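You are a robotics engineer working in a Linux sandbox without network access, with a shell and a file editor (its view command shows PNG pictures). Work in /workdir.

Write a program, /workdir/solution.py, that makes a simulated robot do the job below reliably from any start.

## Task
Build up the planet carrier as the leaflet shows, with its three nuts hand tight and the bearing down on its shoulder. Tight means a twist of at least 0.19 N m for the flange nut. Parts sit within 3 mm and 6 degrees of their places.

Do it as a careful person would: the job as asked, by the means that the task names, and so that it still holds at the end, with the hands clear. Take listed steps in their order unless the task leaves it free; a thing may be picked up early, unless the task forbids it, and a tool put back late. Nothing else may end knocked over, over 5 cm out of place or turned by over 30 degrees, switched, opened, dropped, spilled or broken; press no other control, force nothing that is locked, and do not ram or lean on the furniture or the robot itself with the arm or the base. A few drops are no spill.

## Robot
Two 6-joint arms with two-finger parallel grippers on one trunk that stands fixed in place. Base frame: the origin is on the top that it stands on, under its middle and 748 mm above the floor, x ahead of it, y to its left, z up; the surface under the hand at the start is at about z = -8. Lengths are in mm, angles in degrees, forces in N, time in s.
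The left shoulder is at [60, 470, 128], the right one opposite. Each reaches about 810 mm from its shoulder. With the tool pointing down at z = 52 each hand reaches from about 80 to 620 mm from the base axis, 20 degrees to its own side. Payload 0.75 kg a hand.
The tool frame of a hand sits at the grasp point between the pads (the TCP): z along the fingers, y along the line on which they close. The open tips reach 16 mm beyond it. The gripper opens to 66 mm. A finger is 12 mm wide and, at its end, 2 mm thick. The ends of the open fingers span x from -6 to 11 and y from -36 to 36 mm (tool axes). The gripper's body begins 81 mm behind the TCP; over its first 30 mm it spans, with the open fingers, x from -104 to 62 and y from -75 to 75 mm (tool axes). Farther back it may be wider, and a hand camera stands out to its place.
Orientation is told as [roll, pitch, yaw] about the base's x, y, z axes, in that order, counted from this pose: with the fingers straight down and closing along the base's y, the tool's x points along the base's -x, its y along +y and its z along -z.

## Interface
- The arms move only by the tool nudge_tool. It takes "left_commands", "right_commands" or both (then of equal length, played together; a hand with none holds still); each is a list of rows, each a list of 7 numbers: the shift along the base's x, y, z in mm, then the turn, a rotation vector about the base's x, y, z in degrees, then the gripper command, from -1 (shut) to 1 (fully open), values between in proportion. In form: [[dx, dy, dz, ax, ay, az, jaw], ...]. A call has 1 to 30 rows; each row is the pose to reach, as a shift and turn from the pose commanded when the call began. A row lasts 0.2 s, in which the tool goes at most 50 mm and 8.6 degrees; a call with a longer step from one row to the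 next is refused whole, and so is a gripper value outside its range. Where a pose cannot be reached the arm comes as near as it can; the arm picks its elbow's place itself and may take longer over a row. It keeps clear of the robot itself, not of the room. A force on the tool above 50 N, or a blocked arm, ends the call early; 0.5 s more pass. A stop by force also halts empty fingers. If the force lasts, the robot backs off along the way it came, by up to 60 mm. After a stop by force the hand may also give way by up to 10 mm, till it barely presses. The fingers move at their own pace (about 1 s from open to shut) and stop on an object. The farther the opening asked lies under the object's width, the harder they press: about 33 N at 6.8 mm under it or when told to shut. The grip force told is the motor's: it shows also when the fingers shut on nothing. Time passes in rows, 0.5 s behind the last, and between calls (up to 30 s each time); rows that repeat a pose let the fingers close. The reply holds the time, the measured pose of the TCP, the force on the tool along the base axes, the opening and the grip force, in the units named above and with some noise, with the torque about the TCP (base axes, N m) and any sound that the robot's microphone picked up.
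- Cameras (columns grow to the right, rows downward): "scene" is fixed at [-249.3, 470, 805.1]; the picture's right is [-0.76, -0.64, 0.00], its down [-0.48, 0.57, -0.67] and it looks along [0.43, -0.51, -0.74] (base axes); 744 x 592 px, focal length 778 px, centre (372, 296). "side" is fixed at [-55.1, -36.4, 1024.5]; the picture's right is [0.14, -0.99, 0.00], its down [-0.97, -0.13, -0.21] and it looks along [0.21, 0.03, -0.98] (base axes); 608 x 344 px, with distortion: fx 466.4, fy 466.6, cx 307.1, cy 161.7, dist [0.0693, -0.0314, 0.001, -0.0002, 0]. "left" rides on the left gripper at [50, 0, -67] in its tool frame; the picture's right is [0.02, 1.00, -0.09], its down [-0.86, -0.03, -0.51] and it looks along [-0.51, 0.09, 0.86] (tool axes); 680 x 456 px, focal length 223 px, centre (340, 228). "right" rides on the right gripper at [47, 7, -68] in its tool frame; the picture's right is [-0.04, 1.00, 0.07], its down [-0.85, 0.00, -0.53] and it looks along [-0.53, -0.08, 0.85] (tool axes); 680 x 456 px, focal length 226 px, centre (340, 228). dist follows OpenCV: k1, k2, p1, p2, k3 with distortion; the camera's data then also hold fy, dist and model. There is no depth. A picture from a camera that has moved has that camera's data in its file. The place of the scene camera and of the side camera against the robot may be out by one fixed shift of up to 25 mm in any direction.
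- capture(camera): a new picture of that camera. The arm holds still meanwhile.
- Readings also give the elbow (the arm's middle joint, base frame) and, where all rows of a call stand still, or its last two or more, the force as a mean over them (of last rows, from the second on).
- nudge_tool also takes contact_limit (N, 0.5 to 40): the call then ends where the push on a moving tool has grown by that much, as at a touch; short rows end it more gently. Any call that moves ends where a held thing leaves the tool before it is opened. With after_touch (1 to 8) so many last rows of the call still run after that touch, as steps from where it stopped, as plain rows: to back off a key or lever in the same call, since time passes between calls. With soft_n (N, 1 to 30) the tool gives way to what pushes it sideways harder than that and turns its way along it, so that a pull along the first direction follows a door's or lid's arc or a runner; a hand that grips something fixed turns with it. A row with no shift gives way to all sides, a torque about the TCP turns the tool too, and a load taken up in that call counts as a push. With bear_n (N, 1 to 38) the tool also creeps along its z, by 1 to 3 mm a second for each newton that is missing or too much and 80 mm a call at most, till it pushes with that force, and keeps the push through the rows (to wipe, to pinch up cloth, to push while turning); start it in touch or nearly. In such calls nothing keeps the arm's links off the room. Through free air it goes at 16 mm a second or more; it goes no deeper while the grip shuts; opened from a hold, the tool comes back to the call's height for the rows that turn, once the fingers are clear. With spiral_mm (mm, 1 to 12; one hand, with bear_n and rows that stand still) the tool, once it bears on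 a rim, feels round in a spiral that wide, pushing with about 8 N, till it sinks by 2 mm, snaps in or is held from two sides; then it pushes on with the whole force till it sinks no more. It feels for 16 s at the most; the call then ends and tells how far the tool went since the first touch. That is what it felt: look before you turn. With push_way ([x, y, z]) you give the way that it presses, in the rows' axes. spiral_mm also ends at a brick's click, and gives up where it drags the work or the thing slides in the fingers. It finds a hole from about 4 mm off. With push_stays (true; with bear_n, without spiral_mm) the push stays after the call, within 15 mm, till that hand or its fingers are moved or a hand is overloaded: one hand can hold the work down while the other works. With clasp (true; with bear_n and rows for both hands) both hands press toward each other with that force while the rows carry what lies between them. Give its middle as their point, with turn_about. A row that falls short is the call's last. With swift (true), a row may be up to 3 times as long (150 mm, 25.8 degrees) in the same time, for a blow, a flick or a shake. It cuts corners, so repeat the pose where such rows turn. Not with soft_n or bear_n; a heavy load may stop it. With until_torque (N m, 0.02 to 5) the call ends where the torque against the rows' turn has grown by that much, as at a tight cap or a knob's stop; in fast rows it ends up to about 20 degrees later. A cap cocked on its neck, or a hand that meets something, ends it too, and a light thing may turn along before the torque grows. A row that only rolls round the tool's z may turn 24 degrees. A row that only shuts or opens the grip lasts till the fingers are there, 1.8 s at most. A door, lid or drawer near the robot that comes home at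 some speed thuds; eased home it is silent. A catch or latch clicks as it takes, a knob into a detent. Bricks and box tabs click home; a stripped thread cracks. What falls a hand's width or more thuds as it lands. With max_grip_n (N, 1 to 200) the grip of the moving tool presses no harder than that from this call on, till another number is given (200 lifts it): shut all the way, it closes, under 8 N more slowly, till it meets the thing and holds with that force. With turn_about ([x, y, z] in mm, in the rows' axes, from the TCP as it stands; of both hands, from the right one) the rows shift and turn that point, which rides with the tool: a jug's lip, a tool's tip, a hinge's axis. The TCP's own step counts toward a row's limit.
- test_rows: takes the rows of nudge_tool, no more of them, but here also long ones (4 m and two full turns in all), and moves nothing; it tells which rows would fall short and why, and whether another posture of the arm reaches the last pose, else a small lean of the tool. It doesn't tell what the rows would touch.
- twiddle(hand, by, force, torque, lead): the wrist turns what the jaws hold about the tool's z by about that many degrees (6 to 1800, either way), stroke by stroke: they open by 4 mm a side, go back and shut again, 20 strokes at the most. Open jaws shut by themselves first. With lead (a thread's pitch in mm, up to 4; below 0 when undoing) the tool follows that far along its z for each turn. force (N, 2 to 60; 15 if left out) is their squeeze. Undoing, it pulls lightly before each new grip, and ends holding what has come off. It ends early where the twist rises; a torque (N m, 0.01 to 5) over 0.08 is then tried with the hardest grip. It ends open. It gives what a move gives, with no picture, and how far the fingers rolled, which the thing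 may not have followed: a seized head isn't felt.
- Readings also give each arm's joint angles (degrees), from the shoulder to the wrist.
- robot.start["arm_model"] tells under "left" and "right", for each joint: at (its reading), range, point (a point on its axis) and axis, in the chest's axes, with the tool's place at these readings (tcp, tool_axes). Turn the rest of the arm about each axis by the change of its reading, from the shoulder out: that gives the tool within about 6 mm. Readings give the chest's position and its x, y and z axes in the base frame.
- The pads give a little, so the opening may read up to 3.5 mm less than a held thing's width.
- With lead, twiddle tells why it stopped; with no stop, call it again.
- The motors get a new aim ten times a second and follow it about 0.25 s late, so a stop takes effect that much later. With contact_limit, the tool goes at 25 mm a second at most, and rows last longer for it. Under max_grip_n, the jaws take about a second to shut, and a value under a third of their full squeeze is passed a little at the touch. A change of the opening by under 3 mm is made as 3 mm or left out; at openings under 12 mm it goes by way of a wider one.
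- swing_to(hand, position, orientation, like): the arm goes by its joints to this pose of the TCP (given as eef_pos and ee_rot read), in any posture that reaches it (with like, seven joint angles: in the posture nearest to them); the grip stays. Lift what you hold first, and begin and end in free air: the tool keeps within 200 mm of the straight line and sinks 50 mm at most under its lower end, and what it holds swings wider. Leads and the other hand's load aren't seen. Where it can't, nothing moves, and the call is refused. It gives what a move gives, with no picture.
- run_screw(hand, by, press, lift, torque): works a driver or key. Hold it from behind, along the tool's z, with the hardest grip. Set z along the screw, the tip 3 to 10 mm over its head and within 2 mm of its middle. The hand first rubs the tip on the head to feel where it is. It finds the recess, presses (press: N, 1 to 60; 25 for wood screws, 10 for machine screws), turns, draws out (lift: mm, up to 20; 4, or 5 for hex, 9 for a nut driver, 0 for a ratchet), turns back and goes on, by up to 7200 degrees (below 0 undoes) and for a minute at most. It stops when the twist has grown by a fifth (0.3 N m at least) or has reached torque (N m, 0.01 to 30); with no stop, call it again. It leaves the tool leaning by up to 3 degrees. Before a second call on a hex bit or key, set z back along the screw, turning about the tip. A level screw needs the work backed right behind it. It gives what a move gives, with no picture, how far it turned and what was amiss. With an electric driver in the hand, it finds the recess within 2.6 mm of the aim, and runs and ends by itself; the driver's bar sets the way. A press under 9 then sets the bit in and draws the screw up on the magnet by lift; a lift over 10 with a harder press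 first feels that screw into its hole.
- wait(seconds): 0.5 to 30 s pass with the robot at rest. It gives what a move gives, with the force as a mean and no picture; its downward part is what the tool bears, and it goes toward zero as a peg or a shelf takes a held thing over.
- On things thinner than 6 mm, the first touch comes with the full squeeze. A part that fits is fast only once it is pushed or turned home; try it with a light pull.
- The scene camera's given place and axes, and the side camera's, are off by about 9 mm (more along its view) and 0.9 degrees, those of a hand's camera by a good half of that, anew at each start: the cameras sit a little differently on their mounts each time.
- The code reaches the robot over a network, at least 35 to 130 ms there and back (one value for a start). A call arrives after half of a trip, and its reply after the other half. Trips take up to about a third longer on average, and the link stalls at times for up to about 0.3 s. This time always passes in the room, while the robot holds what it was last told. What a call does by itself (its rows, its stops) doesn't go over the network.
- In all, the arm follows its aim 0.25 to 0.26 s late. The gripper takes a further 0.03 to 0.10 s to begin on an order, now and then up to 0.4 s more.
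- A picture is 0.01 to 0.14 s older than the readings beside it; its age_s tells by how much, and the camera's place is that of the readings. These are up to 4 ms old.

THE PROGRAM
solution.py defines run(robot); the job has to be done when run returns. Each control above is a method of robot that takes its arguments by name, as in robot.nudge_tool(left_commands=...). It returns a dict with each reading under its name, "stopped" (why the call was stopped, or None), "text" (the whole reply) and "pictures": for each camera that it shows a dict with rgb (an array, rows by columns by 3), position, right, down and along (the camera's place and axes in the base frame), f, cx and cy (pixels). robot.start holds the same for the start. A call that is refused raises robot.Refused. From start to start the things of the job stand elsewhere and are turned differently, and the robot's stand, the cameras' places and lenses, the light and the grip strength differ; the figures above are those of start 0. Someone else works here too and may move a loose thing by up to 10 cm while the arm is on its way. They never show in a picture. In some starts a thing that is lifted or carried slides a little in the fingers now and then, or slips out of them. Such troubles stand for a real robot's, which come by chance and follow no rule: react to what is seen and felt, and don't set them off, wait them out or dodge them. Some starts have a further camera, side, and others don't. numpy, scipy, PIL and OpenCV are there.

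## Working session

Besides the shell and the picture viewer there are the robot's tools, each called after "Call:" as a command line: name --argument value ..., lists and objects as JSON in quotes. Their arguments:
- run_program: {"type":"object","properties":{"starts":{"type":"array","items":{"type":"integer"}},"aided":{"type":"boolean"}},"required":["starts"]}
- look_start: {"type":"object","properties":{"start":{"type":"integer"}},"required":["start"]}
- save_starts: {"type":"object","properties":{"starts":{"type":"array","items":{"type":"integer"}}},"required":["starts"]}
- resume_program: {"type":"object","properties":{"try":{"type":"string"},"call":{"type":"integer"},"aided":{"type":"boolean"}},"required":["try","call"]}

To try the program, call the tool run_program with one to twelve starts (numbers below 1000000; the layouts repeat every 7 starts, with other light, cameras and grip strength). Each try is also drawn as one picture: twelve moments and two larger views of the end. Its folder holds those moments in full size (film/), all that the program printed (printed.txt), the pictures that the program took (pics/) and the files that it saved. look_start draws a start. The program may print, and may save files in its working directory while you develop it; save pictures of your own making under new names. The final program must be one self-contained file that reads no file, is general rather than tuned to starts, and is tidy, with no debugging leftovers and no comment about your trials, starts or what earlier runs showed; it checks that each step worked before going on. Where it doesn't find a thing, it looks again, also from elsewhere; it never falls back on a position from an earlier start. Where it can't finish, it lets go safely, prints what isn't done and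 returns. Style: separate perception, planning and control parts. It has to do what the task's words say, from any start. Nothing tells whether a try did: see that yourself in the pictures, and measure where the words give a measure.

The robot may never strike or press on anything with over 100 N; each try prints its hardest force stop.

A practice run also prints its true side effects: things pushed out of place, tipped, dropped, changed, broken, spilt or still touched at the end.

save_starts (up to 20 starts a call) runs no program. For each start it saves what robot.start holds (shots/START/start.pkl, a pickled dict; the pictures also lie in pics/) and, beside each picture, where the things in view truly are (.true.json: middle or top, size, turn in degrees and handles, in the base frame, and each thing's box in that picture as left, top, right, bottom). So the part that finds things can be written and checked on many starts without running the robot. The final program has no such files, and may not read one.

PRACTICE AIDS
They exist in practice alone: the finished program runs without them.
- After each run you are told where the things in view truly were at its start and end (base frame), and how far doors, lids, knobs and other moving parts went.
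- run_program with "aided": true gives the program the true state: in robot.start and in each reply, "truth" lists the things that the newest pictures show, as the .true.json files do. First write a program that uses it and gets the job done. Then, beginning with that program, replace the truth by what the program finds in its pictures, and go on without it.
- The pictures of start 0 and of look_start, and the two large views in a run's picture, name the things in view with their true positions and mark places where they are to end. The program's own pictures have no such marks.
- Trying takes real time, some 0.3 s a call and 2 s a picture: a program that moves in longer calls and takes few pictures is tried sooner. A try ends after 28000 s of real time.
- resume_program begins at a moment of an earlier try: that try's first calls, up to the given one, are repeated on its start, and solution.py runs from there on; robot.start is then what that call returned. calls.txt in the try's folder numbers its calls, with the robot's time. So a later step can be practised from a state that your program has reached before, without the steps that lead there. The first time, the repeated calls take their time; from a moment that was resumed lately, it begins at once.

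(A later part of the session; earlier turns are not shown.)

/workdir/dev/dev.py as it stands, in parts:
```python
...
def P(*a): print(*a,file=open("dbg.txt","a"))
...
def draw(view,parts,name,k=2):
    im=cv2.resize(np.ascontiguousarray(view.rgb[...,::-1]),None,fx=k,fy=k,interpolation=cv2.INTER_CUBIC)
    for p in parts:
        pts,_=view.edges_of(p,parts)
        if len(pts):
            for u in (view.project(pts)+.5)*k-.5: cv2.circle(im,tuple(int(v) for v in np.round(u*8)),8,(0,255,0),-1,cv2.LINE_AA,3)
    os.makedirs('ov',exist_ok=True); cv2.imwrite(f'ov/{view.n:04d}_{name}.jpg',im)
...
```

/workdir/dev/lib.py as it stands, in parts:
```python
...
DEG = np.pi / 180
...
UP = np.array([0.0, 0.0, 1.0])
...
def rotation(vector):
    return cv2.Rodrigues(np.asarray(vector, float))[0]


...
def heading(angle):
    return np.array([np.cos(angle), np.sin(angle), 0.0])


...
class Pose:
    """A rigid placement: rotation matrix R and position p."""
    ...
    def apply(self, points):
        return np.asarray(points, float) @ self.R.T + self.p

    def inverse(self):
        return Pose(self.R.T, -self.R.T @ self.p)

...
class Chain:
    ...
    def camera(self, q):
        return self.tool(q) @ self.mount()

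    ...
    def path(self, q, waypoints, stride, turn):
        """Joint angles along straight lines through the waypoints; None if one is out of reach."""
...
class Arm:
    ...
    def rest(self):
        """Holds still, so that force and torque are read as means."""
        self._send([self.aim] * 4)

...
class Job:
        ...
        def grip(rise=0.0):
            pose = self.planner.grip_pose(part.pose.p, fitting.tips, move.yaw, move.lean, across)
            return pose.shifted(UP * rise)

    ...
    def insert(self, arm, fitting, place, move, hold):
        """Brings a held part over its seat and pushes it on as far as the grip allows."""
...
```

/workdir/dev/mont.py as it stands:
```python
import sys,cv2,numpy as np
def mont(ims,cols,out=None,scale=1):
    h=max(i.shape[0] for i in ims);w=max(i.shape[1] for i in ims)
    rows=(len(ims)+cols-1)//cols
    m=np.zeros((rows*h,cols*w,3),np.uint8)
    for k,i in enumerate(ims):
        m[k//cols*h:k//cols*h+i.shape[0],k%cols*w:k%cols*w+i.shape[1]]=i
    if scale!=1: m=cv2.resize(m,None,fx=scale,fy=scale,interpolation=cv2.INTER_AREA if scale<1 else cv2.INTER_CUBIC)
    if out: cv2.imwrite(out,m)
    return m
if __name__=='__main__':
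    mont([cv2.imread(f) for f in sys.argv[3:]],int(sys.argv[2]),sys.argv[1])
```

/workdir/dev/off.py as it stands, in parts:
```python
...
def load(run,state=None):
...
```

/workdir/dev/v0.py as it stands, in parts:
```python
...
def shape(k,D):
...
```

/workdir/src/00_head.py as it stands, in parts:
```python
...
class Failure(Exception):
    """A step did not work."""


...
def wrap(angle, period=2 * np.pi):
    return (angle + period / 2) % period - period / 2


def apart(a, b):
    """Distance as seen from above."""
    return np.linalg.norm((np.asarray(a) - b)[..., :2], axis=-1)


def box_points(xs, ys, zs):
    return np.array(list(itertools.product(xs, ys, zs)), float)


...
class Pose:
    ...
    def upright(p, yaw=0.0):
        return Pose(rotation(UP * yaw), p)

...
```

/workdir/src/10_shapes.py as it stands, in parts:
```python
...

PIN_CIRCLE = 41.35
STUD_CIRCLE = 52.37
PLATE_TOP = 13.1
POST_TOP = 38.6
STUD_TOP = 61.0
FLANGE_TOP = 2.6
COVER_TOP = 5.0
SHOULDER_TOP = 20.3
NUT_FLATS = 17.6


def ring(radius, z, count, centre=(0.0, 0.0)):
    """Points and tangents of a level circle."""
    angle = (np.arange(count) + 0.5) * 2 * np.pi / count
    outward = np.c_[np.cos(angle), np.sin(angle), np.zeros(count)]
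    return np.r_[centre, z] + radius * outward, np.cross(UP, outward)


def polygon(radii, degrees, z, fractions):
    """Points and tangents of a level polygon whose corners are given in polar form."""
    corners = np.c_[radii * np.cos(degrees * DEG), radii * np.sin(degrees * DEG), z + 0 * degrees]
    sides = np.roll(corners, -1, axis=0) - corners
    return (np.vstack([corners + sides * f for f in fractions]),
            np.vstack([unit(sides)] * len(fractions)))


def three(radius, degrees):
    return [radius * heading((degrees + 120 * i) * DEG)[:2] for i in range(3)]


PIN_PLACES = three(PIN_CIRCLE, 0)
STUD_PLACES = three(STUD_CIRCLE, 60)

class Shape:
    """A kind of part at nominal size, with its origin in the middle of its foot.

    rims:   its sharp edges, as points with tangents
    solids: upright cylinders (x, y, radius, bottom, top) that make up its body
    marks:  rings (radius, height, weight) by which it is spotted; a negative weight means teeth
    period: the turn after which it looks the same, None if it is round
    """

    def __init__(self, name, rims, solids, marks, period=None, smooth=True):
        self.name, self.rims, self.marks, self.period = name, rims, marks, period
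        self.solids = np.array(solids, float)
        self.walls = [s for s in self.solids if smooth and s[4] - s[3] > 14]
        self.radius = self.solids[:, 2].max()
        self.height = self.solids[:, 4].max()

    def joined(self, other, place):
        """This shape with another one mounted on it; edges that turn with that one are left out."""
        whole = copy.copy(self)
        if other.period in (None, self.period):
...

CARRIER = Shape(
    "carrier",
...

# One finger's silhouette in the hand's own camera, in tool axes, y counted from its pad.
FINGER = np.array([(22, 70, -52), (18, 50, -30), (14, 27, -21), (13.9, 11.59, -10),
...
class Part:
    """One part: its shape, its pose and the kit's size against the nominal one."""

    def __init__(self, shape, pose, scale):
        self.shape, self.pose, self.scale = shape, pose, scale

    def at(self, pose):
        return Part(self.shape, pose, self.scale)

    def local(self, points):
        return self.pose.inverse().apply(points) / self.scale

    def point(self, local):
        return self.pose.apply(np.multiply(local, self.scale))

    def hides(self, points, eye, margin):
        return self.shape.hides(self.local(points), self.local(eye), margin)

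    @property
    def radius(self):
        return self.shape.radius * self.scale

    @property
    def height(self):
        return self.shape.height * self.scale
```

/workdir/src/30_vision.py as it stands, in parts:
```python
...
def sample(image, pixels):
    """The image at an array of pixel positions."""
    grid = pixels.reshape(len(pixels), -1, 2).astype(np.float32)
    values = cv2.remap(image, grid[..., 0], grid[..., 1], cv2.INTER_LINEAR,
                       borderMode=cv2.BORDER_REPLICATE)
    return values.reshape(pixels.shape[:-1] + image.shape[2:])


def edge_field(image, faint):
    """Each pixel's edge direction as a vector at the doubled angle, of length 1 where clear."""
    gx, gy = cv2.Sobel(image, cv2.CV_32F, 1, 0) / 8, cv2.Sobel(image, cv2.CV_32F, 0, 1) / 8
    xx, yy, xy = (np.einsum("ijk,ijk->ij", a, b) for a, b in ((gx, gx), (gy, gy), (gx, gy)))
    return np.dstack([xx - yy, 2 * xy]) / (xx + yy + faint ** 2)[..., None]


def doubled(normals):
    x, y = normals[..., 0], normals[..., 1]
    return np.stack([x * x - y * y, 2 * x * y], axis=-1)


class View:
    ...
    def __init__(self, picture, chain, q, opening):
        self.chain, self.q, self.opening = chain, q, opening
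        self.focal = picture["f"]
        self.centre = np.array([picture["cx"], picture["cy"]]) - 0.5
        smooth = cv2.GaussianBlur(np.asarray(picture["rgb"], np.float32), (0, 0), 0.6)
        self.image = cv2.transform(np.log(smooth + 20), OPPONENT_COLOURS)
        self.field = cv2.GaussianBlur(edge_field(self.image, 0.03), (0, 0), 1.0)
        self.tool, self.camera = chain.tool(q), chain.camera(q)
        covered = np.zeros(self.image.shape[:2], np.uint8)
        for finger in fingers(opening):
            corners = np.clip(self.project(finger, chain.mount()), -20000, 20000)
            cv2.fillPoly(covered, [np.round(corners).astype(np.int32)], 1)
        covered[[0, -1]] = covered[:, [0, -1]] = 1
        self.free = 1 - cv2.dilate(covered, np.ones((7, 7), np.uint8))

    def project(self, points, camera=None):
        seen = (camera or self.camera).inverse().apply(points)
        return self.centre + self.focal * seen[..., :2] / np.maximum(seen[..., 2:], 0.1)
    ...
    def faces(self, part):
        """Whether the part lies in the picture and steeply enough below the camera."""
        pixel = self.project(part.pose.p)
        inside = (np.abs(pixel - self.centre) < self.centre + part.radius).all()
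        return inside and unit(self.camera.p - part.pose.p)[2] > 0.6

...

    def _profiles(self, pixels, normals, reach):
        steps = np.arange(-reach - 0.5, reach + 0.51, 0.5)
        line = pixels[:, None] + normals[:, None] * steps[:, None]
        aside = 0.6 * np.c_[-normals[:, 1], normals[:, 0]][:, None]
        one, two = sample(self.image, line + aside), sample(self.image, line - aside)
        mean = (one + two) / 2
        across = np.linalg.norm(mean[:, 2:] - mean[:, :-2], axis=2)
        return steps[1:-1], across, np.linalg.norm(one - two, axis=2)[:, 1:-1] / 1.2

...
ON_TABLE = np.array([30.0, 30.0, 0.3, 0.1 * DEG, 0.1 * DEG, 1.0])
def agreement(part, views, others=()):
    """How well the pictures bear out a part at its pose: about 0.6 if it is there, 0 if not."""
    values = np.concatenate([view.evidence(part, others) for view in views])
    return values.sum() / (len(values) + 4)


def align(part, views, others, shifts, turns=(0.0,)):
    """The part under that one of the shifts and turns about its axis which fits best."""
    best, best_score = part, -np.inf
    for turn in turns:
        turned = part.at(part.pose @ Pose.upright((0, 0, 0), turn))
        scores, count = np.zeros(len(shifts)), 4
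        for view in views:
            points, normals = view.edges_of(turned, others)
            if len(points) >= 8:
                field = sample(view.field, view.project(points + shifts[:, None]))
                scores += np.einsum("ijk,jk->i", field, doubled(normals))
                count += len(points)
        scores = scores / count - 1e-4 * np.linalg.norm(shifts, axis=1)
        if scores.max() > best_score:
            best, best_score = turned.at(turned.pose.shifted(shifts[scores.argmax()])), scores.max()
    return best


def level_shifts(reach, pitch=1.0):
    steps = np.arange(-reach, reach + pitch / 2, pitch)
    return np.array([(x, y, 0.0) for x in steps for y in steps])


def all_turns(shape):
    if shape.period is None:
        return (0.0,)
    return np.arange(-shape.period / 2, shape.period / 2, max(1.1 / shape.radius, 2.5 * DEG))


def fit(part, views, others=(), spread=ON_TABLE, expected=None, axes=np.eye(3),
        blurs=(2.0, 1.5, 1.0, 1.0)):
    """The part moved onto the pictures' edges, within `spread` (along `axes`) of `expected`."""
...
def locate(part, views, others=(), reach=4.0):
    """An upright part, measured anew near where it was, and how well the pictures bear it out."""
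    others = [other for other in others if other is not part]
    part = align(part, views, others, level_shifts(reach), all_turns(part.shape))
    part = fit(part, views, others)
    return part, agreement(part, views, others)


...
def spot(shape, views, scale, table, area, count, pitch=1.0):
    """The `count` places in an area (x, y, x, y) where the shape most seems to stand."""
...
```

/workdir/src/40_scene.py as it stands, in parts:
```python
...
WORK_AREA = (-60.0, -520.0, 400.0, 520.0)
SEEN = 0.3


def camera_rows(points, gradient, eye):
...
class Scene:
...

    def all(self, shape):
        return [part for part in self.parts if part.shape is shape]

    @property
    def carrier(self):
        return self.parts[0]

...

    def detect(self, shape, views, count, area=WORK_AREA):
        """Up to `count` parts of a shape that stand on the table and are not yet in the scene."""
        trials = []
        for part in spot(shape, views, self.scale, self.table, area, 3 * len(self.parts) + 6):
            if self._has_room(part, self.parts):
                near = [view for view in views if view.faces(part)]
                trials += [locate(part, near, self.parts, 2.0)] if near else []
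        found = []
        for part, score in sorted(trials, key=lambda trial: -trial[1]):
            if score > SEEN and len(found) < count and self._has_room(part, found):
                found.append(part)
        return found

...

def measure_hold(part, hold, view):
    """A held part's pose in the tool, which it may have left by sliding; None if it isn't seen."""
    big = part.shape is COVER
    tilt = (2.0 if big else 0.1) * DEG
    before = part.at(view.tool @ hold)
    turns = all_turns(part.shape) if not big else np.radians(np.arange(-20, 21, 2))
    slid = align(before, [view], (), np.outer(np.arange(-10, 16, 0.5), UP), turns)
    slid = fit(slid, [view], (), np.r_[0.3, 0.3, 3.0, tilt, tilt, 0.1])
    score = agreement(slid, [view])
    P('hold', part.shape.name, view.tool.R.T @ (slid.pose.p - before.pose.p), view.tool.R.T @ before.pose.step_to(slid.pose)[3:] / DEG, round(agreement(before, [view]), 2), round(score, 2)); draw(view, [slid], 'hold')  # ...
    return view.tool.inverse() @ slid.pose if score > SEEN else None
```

```bash
cd /workdir && cp -r src tmp/src_v1 && python3 - <<'E'
p='src/10_shapes.py'; s=open(p).read()
a=s.index('PIN_CIRCLE = 41.35'); b=s.index('def ring(')
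s=s[:a]+'''PLATE_TOP = 13.1
POST_TOP = 38.6
STUD_TOP = 60.8
FLANGE_TOP = 2.5
COVER_TOP = 5.0
SHOULDER_TOP = 20.3
TEETH = 23


'''+s[b:]
s=s.replace('three(PIN_CIRCLE, 0)','three(41.35, 0)').replace('three(STUD_CIRCLE, 60)','three(52.37, 60)')
s=s.replace('''def three(radius''','''def teeth(z):
    degrees = np.add.outer(np.arange(TEETH) * 360 / TEETH, [-4.8, -3.9, -1.6, 1.6, 3.9, 4.8])
    return polygon(np.tile([20.6, 23.0, 25.0, 25.0, 23.0, 20.6], TEETH), degrees.ravel(), z, [0.5])


def ridges(radius, count, heights):
    """Points and tangents of upright edges that stand evenly around the axis."""
    points = [radius * heading(2 * np.pi * i / count) + UP * z for i in range(count) for z in heights]
    return np.array(points), np.tile(UP, (len(points), 1))


def three(radius''')
s=s.replace('''    period: the turn after which it looks the same, None if it is round
    """

    def __init__(self, name, rims, solids, marks, period=None, smooth=True):
        self.name, self.rims, self.marks, self.period = name, rims, marks, period
''','''    grip:   its width where the pads take it, and the height of that place
    period: the turn after which it looks the same, None if it is round
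    """

    def __init__(self, name, rims, solids, marks, grip, period=None, smooth=True):
        self.name, self.rims, self.marks, self.period = name, rims, marks, period
        self.width, self.pinch = grip[0], UP * grip[1]
''')
a=s.index('CARRIER = Shape('); b=s.index('# One finger')
s=s[:a]+'''class Fallen:
    """A shape that lies on its side or stands on its head, with the origin under its middle.

    underside: the edges that it shows only like this
    tilt:      degrees by which it has tipped toward x; `foot` is then the height of its foot's middle
    grip:      its width where the pads take it, and how far along its axis that is
    tipping:   degrees by which it must be tipped back to fall onto a better side
    """

    def __init__(self, shape, underside, tilt, foot, grip, tipping):
        self.body = copy.copy(shape)
        self.body.rims = shape.rims + underside
        self.name, self.tipping = shape.name, tipping * DEG
        self.period = {90: np.pi, 180: shape.period}.get(tilt, 2 * np.pi)
        turn = rotation((0, tilt * DEG, 0)) @ rotation(UP * (shape.period or 0) / 2)
        self.rest = Pose(turn, (-turn[0, 2] * shape.height / 2, 0, foot))
        self.width, self.pinch = grip[0], self.rest.apply(UP * grip[1]) - 1.5 * UP
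        self.solids = np.array([
            (x, y, radius, 0, z + radius * turn[0, 2]) for _, _, radius, bottom, top in shape.solids
            for x, y, z in self.rest.apply(np.outer(np.linspace(bottom, top, 5)[1:-1], UP))])
        self.radius = (np.abs(self.solids[:, 0]) + self.solids[:, 2]).max()
        self.height = self.solids[:, 4].max()

    def outline(self, eye):
        points, tangents = self.body.outline(self.rest.inverse().apply(eye))
        return self.rest.apply(points), tangents @ self.rest.R.T

    def hides(self, points, eye, margin):
        back = self.rest.inverse()
        return self.body.hides(back.apply(points), back.apply(eye), margin)


CARRIER = Shape(
    "carrier",
    [ring(66, PLATE_TOP, 120), ring(66, 0, 120), ring(12.45, PLATE_TOP, 32)]
    + [ring(8.62, PLATE_TOP, 24, c) for c in PIN_PLACES]
    + [ring(r, z, n, c) for c in STUD_PLACES
       for r, z, n in ((9.96, PLATE_TOP, 24), (9.96, POST_TOP, 24), (4.22, STUD_TOP, 16))],
    [(0, 0, 66, 0, PLATE_TOP)]
    + [(*c, 9.96, PLATE_TOP, POST_TOP) for c in STUD_PLACES]
    + [(*c, 5.15, POST_TOP, STUD_TOP) for c in STUD_PLACES],
    [(66, PLATE_TOP, 2), (12.45, PLATE_TOP, 1)], grip=(132, 7), period=120 * DEG)
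COVER = Shape(
    "cover",
    [ring(65.18, COVER_TOP, 120), ring(65.18, 0, 120), ring(15.85, COVER_TOP, 36),
     ring(15.85, SHOULDER_TOP, 36), ring(12.6, 37.3, 36)]
    + [ring(8.39, COVER_TOP, 24, c) for c in PIN_PLACES]
    + [ring(5.39, COVER_TOP, 20, c) for c in STUD_PLACES],
    [(0, 0, 65.18, 0, COVER_TOP), (0, 0, 15.85, COVER_TOP, SHOULDER_TOP),
     (0, 0, 12.4, SHOULDER_TOP, 37.3)],
    [(65.18, COVER_TOP, 2), (12.4, 37.3, 1)], grip=(25, 30), period=120 * DEG)
PIN = Shape(
    "pin", [ring(7.95, 41.6, 24), ring(6.85, 43, 24), ring(7.95, 1.2, 24)],
    [(0, 0, 7.95, 0, 41.6), (0, 0, 6.85, 41.6, 43)], [(7.5, 42.2, 1)], grip=(16, 28))
BUSH = Shape(
    "bush", [ring(10.9, 24, 32), ring(8.1, 24, 24), ring(16, FLANGE_TOP, 40)],
    [(0, 0, 16, 0, FLANGE_TOP), (0, 0, 10.9, FLANGE_TOP, 24)],
    [(10.6, 24, 1), (7.8, 24, 1), (16.1, FLANGE_TOP, 1)], grip=(21.5, 12))
GEAR = Shape(
    "gear", [ring(11.7, 22.3, 48), teeth(22.3)], [(0, 0, 25, 0, 22.3)],
    [(11.3, 22, 1), (22.6, 22, -1)], grip=(50, 11), period=2 * np.pi / TEETH, smooth=False)
BEARING = Shape(
    "bearing", [ring(r, 11.75, 40) for r in (23.37, 19.98, 16.09, 12.46)] + [ring(23.37, 0, 40)],
    [(0, 0, 23.37, 0, 11.75)], [(r, 11.75, 1) for r in (23.37, 19.98, 16.09, 12.46)], grip=(47, 8))
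NUT = Shape(
    "nut",
    [ring(5, 13, 20), ring(11, 1.5, 32), polygon(10.1, np.arange(6) * 60, 13, [0.2, 0.4, 0.6, 0.8])],
    [(0, 0, 11, 0, 1.5), (0, 0, 10.1, 1.5, 13)],
    [(4.9, 13, 1), (9.3, 13, 1), (11, 1.5, 0.5)], grip=(17, 9), period=60 * DEG)

KIT = {COVER: 1, BEARING: 1, GEAR: 3, BUSH: 3, NUT: 3, PIN: 3}

BUSH_UNDERSIDE = [ring(16, 0, 40), ring(8.6, 0, 24)]
NUT_UNDERSIDE = [ring(11, 0, 32), ring(5.3, 0, 20), ridges(10.1, 6, (3, 5, 7, 9, 11))]
FALLEN = [
    Fallen(PIN, [ring(6.85, 0, 24)], tilt=90, foot=8, grip=(16, 31), tipping=83),
    Fallen(BUSH, BUSH_UNDERSIDE, tilt=104, foot=16.2, grip=(21.5, 17), tipping=68),
    Fallen(BUSH, BUSH_UNDERSIDE, tilt=180, foot=25, grip=(32, 3), tipping=62),
    Fallen(NUT, NUT_UNDERSIDE, tilt=101, foot=11.1, grip=(20.5, 9), tipping=66),
    Fallen(NUT, NUT_UNDERSIDE, tilt=180, foot=13, grip=(21.5, 2), tipping=68),
    Fallen(GEAR, [ring(11.7, 0, 48), teeth(0), ridges(25, TEETH, (3, 7, 11, 15, 19))],
           tilt=90, foot=25, grip=(50, 13), tipping=56)]


class Fitting(NamedTuple):
    """One step of the leaflet, at nominal size."""
    shape: Shape
    places: list  # where on the carrier these parts go
    entry: float  # height of the part's foot when it meets its counterpart
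    seat: float  # height of its foot when it is home
    face: tuple  # the opening and the height at which fingertips can press it home


LEAFLET = [Fitting(PIN, PIN_PLACES, 14, 2, (0, 43)),
           Fitting(BUSH, PIN_PLACES, 45, 14, (26, 3)),
           Fitting(GEAR, PIN_PLACES, 39, 17, (32, 22)),
           Fitting(COVER, [(0, 0)], 61, 40, (28, 22)),
           Fitting(NUT, STUD_PLACES, 61, 46.3, (19, 1.5)),
           Fitting(BEARING, [(0, 0)], 79, 62, (30, 12))]

'''+s[b:]
s=s.replace('''    @property
    def radius(self):
        return self.shape.radius * self.scale
''','''    def columns(self):
        """Its solids as they stand: x, y, radius and top."""
        x, y, radius, _, top = self.shape.solids.T
        return np.insert(self.point(np.c_[x, y, top]), 2, radius * self.scale, axis=1)

    @property
    def radius(self):
        return self.shape.radius * self.scale
''')
s=s.replace('''        return self.shape.height * self.scale
''','''        return self.shape.height * self.scale

    @property
    def width(self):
        return self.shape.width * self.scale
''')
open(p,'w').write(s)
E
cat > tmp/t11.py <<'E'
import json,glob,numpy as np,collections
D=collections.defaultdict(list)
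for k in range(20):
    for f in glob.glob(f'shots/{k}/pics/*scene*.true.json')[:1]:
        T=json.load(open(f)); T=T if isinstance(T,list) else T.get('things',T)
        s=[x for x in T if x['name']=='planet carrier'][0]['size'][0]/132
        for x in T: D[x['name']].append(np.array(x['size'])/s)
for n,v in D.items(): print(n,np.mean(v,0).round(1))
E
python3 tmp/t11.py
```

```text
planet pin [15.8 15.8 42.9]
flanged bush [31.8 31.8 24.5]
planet gear [49.5 49.5 22. ]
carrier cover [130.  130.   38.9]
blue-sealed bearing [47.1 47.1 11.9]
flange nut [22.  22.  12.9]
leaflet [432.6 198.4 272.9]
planet carrier [132. 132.  61.]
```

```bash
cd /workdir && python3 - <<'E'
p='src/00_head.py'; s=open(p).read()
s=s.replace('''    """A step did not work."""
''','''    """A step did not work, but may if it is tried again."""


class Stuck(Exception):
    """The job can't be finished."""
''')
open(p,'w').write(s)

p='src/10_shapes.py'; s=open(p).read()
s=s.replace('''    grip:   its width where the pads take it, and the height of that place
''','''    grip:   its width where the pads take it, the height there, and degrees from grip to grip
''')
s=s.replace("self.width, self.pinch = grip[0], UP * grip[1]\n","self.width, self.pinch, self.grip_turn = grip[0], UP * grip[1], grip[2] * DEG\n")
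s=s.replace('''- 1.5 * UP
''','''- 1.5 * UP
        self.grip_turn = 20 * DEG if tilt == 180 else np.pi
        left = (tilt - tipping) * DEG
        self.tipped_pinch = max(solid[2] * np.sin(left) + (grip[1] - z) * np.cos(left)
                                for solid in shape.solids for z in solid[3:])
''')
for a,b in (('(132, 7)','(132, 7, 10)'),('grip=(25, 30)','grip=(25, 30, 10)'),('grip=(16, 28)','grip=(16, 28, 10)'),('grip=(21.5, 12)','grip=(21.5, 12, 10)'),('grip=(50, 11)','grip=(50, 11, 10)'),(' grip=(47, 8)','\n    grip=(47, 8, 10)'),('grip=(17, 9)','grip=(17, 9, 60)')):
    assert a in s; s=s.replace(a,b)
open(p,'w').write(s)

p='src/30_vision.py'; s=open(p).read()
s=s.replace('''        self.field = cv2.GaussianBlur(edge_field(self.image, 0.03), (0, 0), 1.0)
''','')
s=s.replace('''np.ones((7, 7), np.uint8))

    def project''','''np.ones((7, 7), np.uint8))
        self.field = cv2.GaussianBlur(edge_field(self.image, 0.03), (0, 0), 1) * self.free[..., None]

    def project''')
s=s.replace('''    def _profiles(''','''    def glimpse(self, points, shifts):
        """The edge field at the points, for each of the shifts."""
        seen = (np.float32(self.camera.inverse().apply(points)).T[:, None]
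                + np.float32(shifts @ self.camera.R).T[..., None])
        x, y = np.float32(self.centre)[:, None, None] + seen[:2] * (np.float32(self.focal) / seen[2])
        return cv2.remap(self.field, x, y, cv2.INTER_LINEAR)

    def _profiles(''')
s=s.replace('''                field = sample(view.field, view.project(points + shifts[:, None]))
                scores += np.einsum("ijk,jk->i", field, doubled(normals))
''','''                field = view.glimpse(points, shifts).reshape(len(shifts), -1)
                scores += field @ np.float32(doubled(normals)).ravel()
''')
open(p,'w').write(s)

p='src/40_scene.py'; s=open(p).read()
s=s.replace('''SEEN = 0.3
''','''SEEN = 0.3
SURELY_SEEN = 0.45
''')
s=s.replace('''    def all(self, shape):
        return [part for part in self.parts if part.shape is shape]
''','''    def loose(self, shape):
        """The parts of a kind that are not mounted, whether they stand or have fallen."""
        return [part for part in self.parts if part.shape.name == shape.name]
''')
a=s.index('    def detect(self'); b=s.index('def measure_hold')
s=s[:a]+'''    def detect(self, shape, views, count):
        """Up to `count` parts of a shape that stand on the table and are not yet in the scene."""
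        trials = []
        for part in spot(shape, views, self.scale, self.table, WORK_AREA, 3 * len(self.parts) + 6):
            near = [view for view in views if view.faces(part)]
            if near and has_room(part, self.parts):
                trials.append(locate(part, near, self.parts, 2.0))
        return likeliest(trials, SEEN)[:count]

    def tiles(self):
        """Places 60 mm apart that cover the table and the carrier's top."""
        deck = self.carrier.shape.solids[self.carrier.shape.solids[:, 2] > 60, 4].max()
        return np.vstack([box_points(np.arange(-40, 460, 60), np.arange(-540, 541, 60), [self.table]),
                          self.carrier.pose.p + box_points((-30, 30), (-30, 30), [deck * self.scale])])

    def scan(self, shape, views, tiles, least):
        """Parts of a kind around the tiles, standing or fallen, that are not yet in the scene."""
        is_carrier = shape is self.carrier.shape
        others, yaw = (self.parts[1:], self.carrier.pose.yaw) if is_carrier else (self.parts, 0.0)
        trials = []
        for kind, tile in itertools.product([shape] + FALLEN, tiles):
            part = Part(kind, Pose.upright(tile, yaw), self.scale)
            near = [view for view in views if kind.name == shape.name and view.faces(part)]
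            shifts = level_shifts(30, 2.0) if near else []
            shifts = shifts[has_room(part, others, shifts)] if near else []
            if len(shifts):
                near.sort(key=lambda view: apart(view.project(tile), view.centre * (1, 0.6)))
                part = align(part, near[:3], (), shifts, all_turns(kind)[::3])
                trials.append(locate(part, near, others, 2.0))
        P('scan', [(p.shape.name, FALLEN.index(p.shape) if p.shape in FALLEN else -1, p.pose.p.round().tolist(), round(p.pose.yaw / DEG), round(float(s), 2)) for p, s in sorted(trials, key=lambda t: -t[1])[:4]])  #dev
        return likeliest(trials, least)

    def follow(self, part, view, hidden_by=(), trust=1.0):
        """Measures a part anew; returns how far it has moved, or None if it is not to be seen."""
        others = [other for other in self.parts if other is not part] + list(hidden_by)
        z = self.table if part.pose.p[2] < self.table + 7 else part.pose.p[2]
        level = part.at(Pose.upright(np.r_[part.pose.p[:2], z], part.pose.yaw))
        found = fit(level, [view], others, np.r_[trust, trust, ON_TABLE[2:5], trust / part.radius])
        score = agreement(found, [view], others)
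        moved, moved_score = locate(level, [view], others, 6.0)
        if moved_score > score + 0.08:
            found, score = moved, moved_score
        P('follow', part.shape.name, found.pose.p - part.pose.p, round(wrap(found.pose.yaw - part.pose.yaw) / DEG, 1), round(score, 2), round(moved_score, 2)); draw(view, [found] + others, 'follow')  #dev
        if score < SEEN:
            return None
        distance, part.pose = apart(found.pose.p, part.pose.p), found.pose
        return distance

    def seated(self, fitting, place):
        """The part as it is to sit on the carrier."""
        pose = Pose.upright(self.carrier.point((*place, fitting.seat)), self.carrier.pose.yaw)
        return Part(fitting.shape, pose, self.scale)

    def on_seat(self, fitting, place, view):
        """The part that a view shows on its counterpart and how far it stands proud, or None."""
        seated, big = self.seated(fitting, place), fitting.shape is COVER
        way = (fitting.entry - fitting.seat) * self.scale
        part = align(seated, [view], self.parts, np.outer(np.arange(-2, way + 4, 0.5), UP),
                     (0.0,) if big else all_turns(fitting.shape))
        slack = np.r_[0.15, 0.15, 3.0, 0.2 * DEG, 0.2 * DEG, 0.1] * (10 if big else 1)
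        part = fit(part, [view], self.parts, slack)
        score, proud = agreement(part, [view], self.parts), part.pose.p[2] - seated.pose.p[2]
        P('on_seat', part.shape.name, round(proud, 2), round(score, 2), round(part.pose.tilt / DEG, 1)); draw(view, [part, self.carrier], 'seat')  #dev
        return (part, proud) if score > SURELY_SEEN and proud < way - 2.5 else None


def has_room(part, others, shifts=np.zeros(3)):
    """Whether a part's core stays out of the others, for each of the shifts."""
    columns = np.vstack([other.columns() for other in others] + [MAST[:1]])
    columns = columns[columns[:, 3] > part.pose.p[2] + 2]
    core = part.radius if isinstance(part.shape, Shape) else part.columns()[:, 2].min() / 2
    gaps = apart((part.pose.p + shifts)[..., None, :2], columns[:, :2]) - columns[:, 2]
    return gaps.min(axis=-1) > core - 5


def likeliest(trials, least):
    """Of parts with their scores, the best first, those that reach `least` and don't overlap."""
    found = []
    for part, score in sorted(trials, key=lambda trial: -trial[1]):
        if score > least and has_room(part, found):
            found.append(part)
    return found


'''+s[b:]
open(p,'w').write(s)

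p='src/10_shapes.py'; s=open(p).read()
s=s.replace('''# One finger's silhouette''','''# Columns (x, y, radius, top) around the mast between the arms.
MAST = np.array([(0, 0, 58, 62), (0, 0, 50, 138), (-15, 0, 40, 200), (-40, 0, 40, 270),
                 (-70, 0, 40, 340)], float)

# One finger's silhouette''')
open(p,'w').write(s)
E
python3 - <<'E'
import sys; sys.path.insert(0,'/workdir/dev')
import json,cv2,numpy as np,glob
from mont import mont
MAST=[(0, 0, 58, 62), (0, 0, 50, 138), (-15, 0, 40, 200), (-40, 0, 40, 270)]
ims=[]
for k,c in ((0,'scene'),(1,'scene'),(2,'scene'),(0,'side'),(5,'scene'),(6,'scene')):
    f=f'/workdir/shots/{k}/pics/000_{c}'
    j=json.load(open(f+'.json')); im=cv2.resize(cv2.imread(f+'.png'),None,fx=2,fy=2); R=np.array([j['right'],j['down'],j['along']])
    def pr(p):
        s=R@(np.array(p)-j['position']); return 2*(np.array([j['cx'],j['cy']])+j['f']*s[:2]/s[2])
    for x,y,r,z in MAST:
        for a in np.arange(0,6.28,.1): cv2.circle(im,tuple(pr((x+r*np.cos(a),y+r*np.sin(a),z)).astype(int).tolist()),1,(0,255,0),-1)
    u=pr((-10,0,130)); ims.append(cv2.getRectSubPix(im,(460,520),(float(u[0]),float(u[1]))))
mont(ims,3,'/workdir/tmp/m.jpg')
E
```

```text
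(no output)
```

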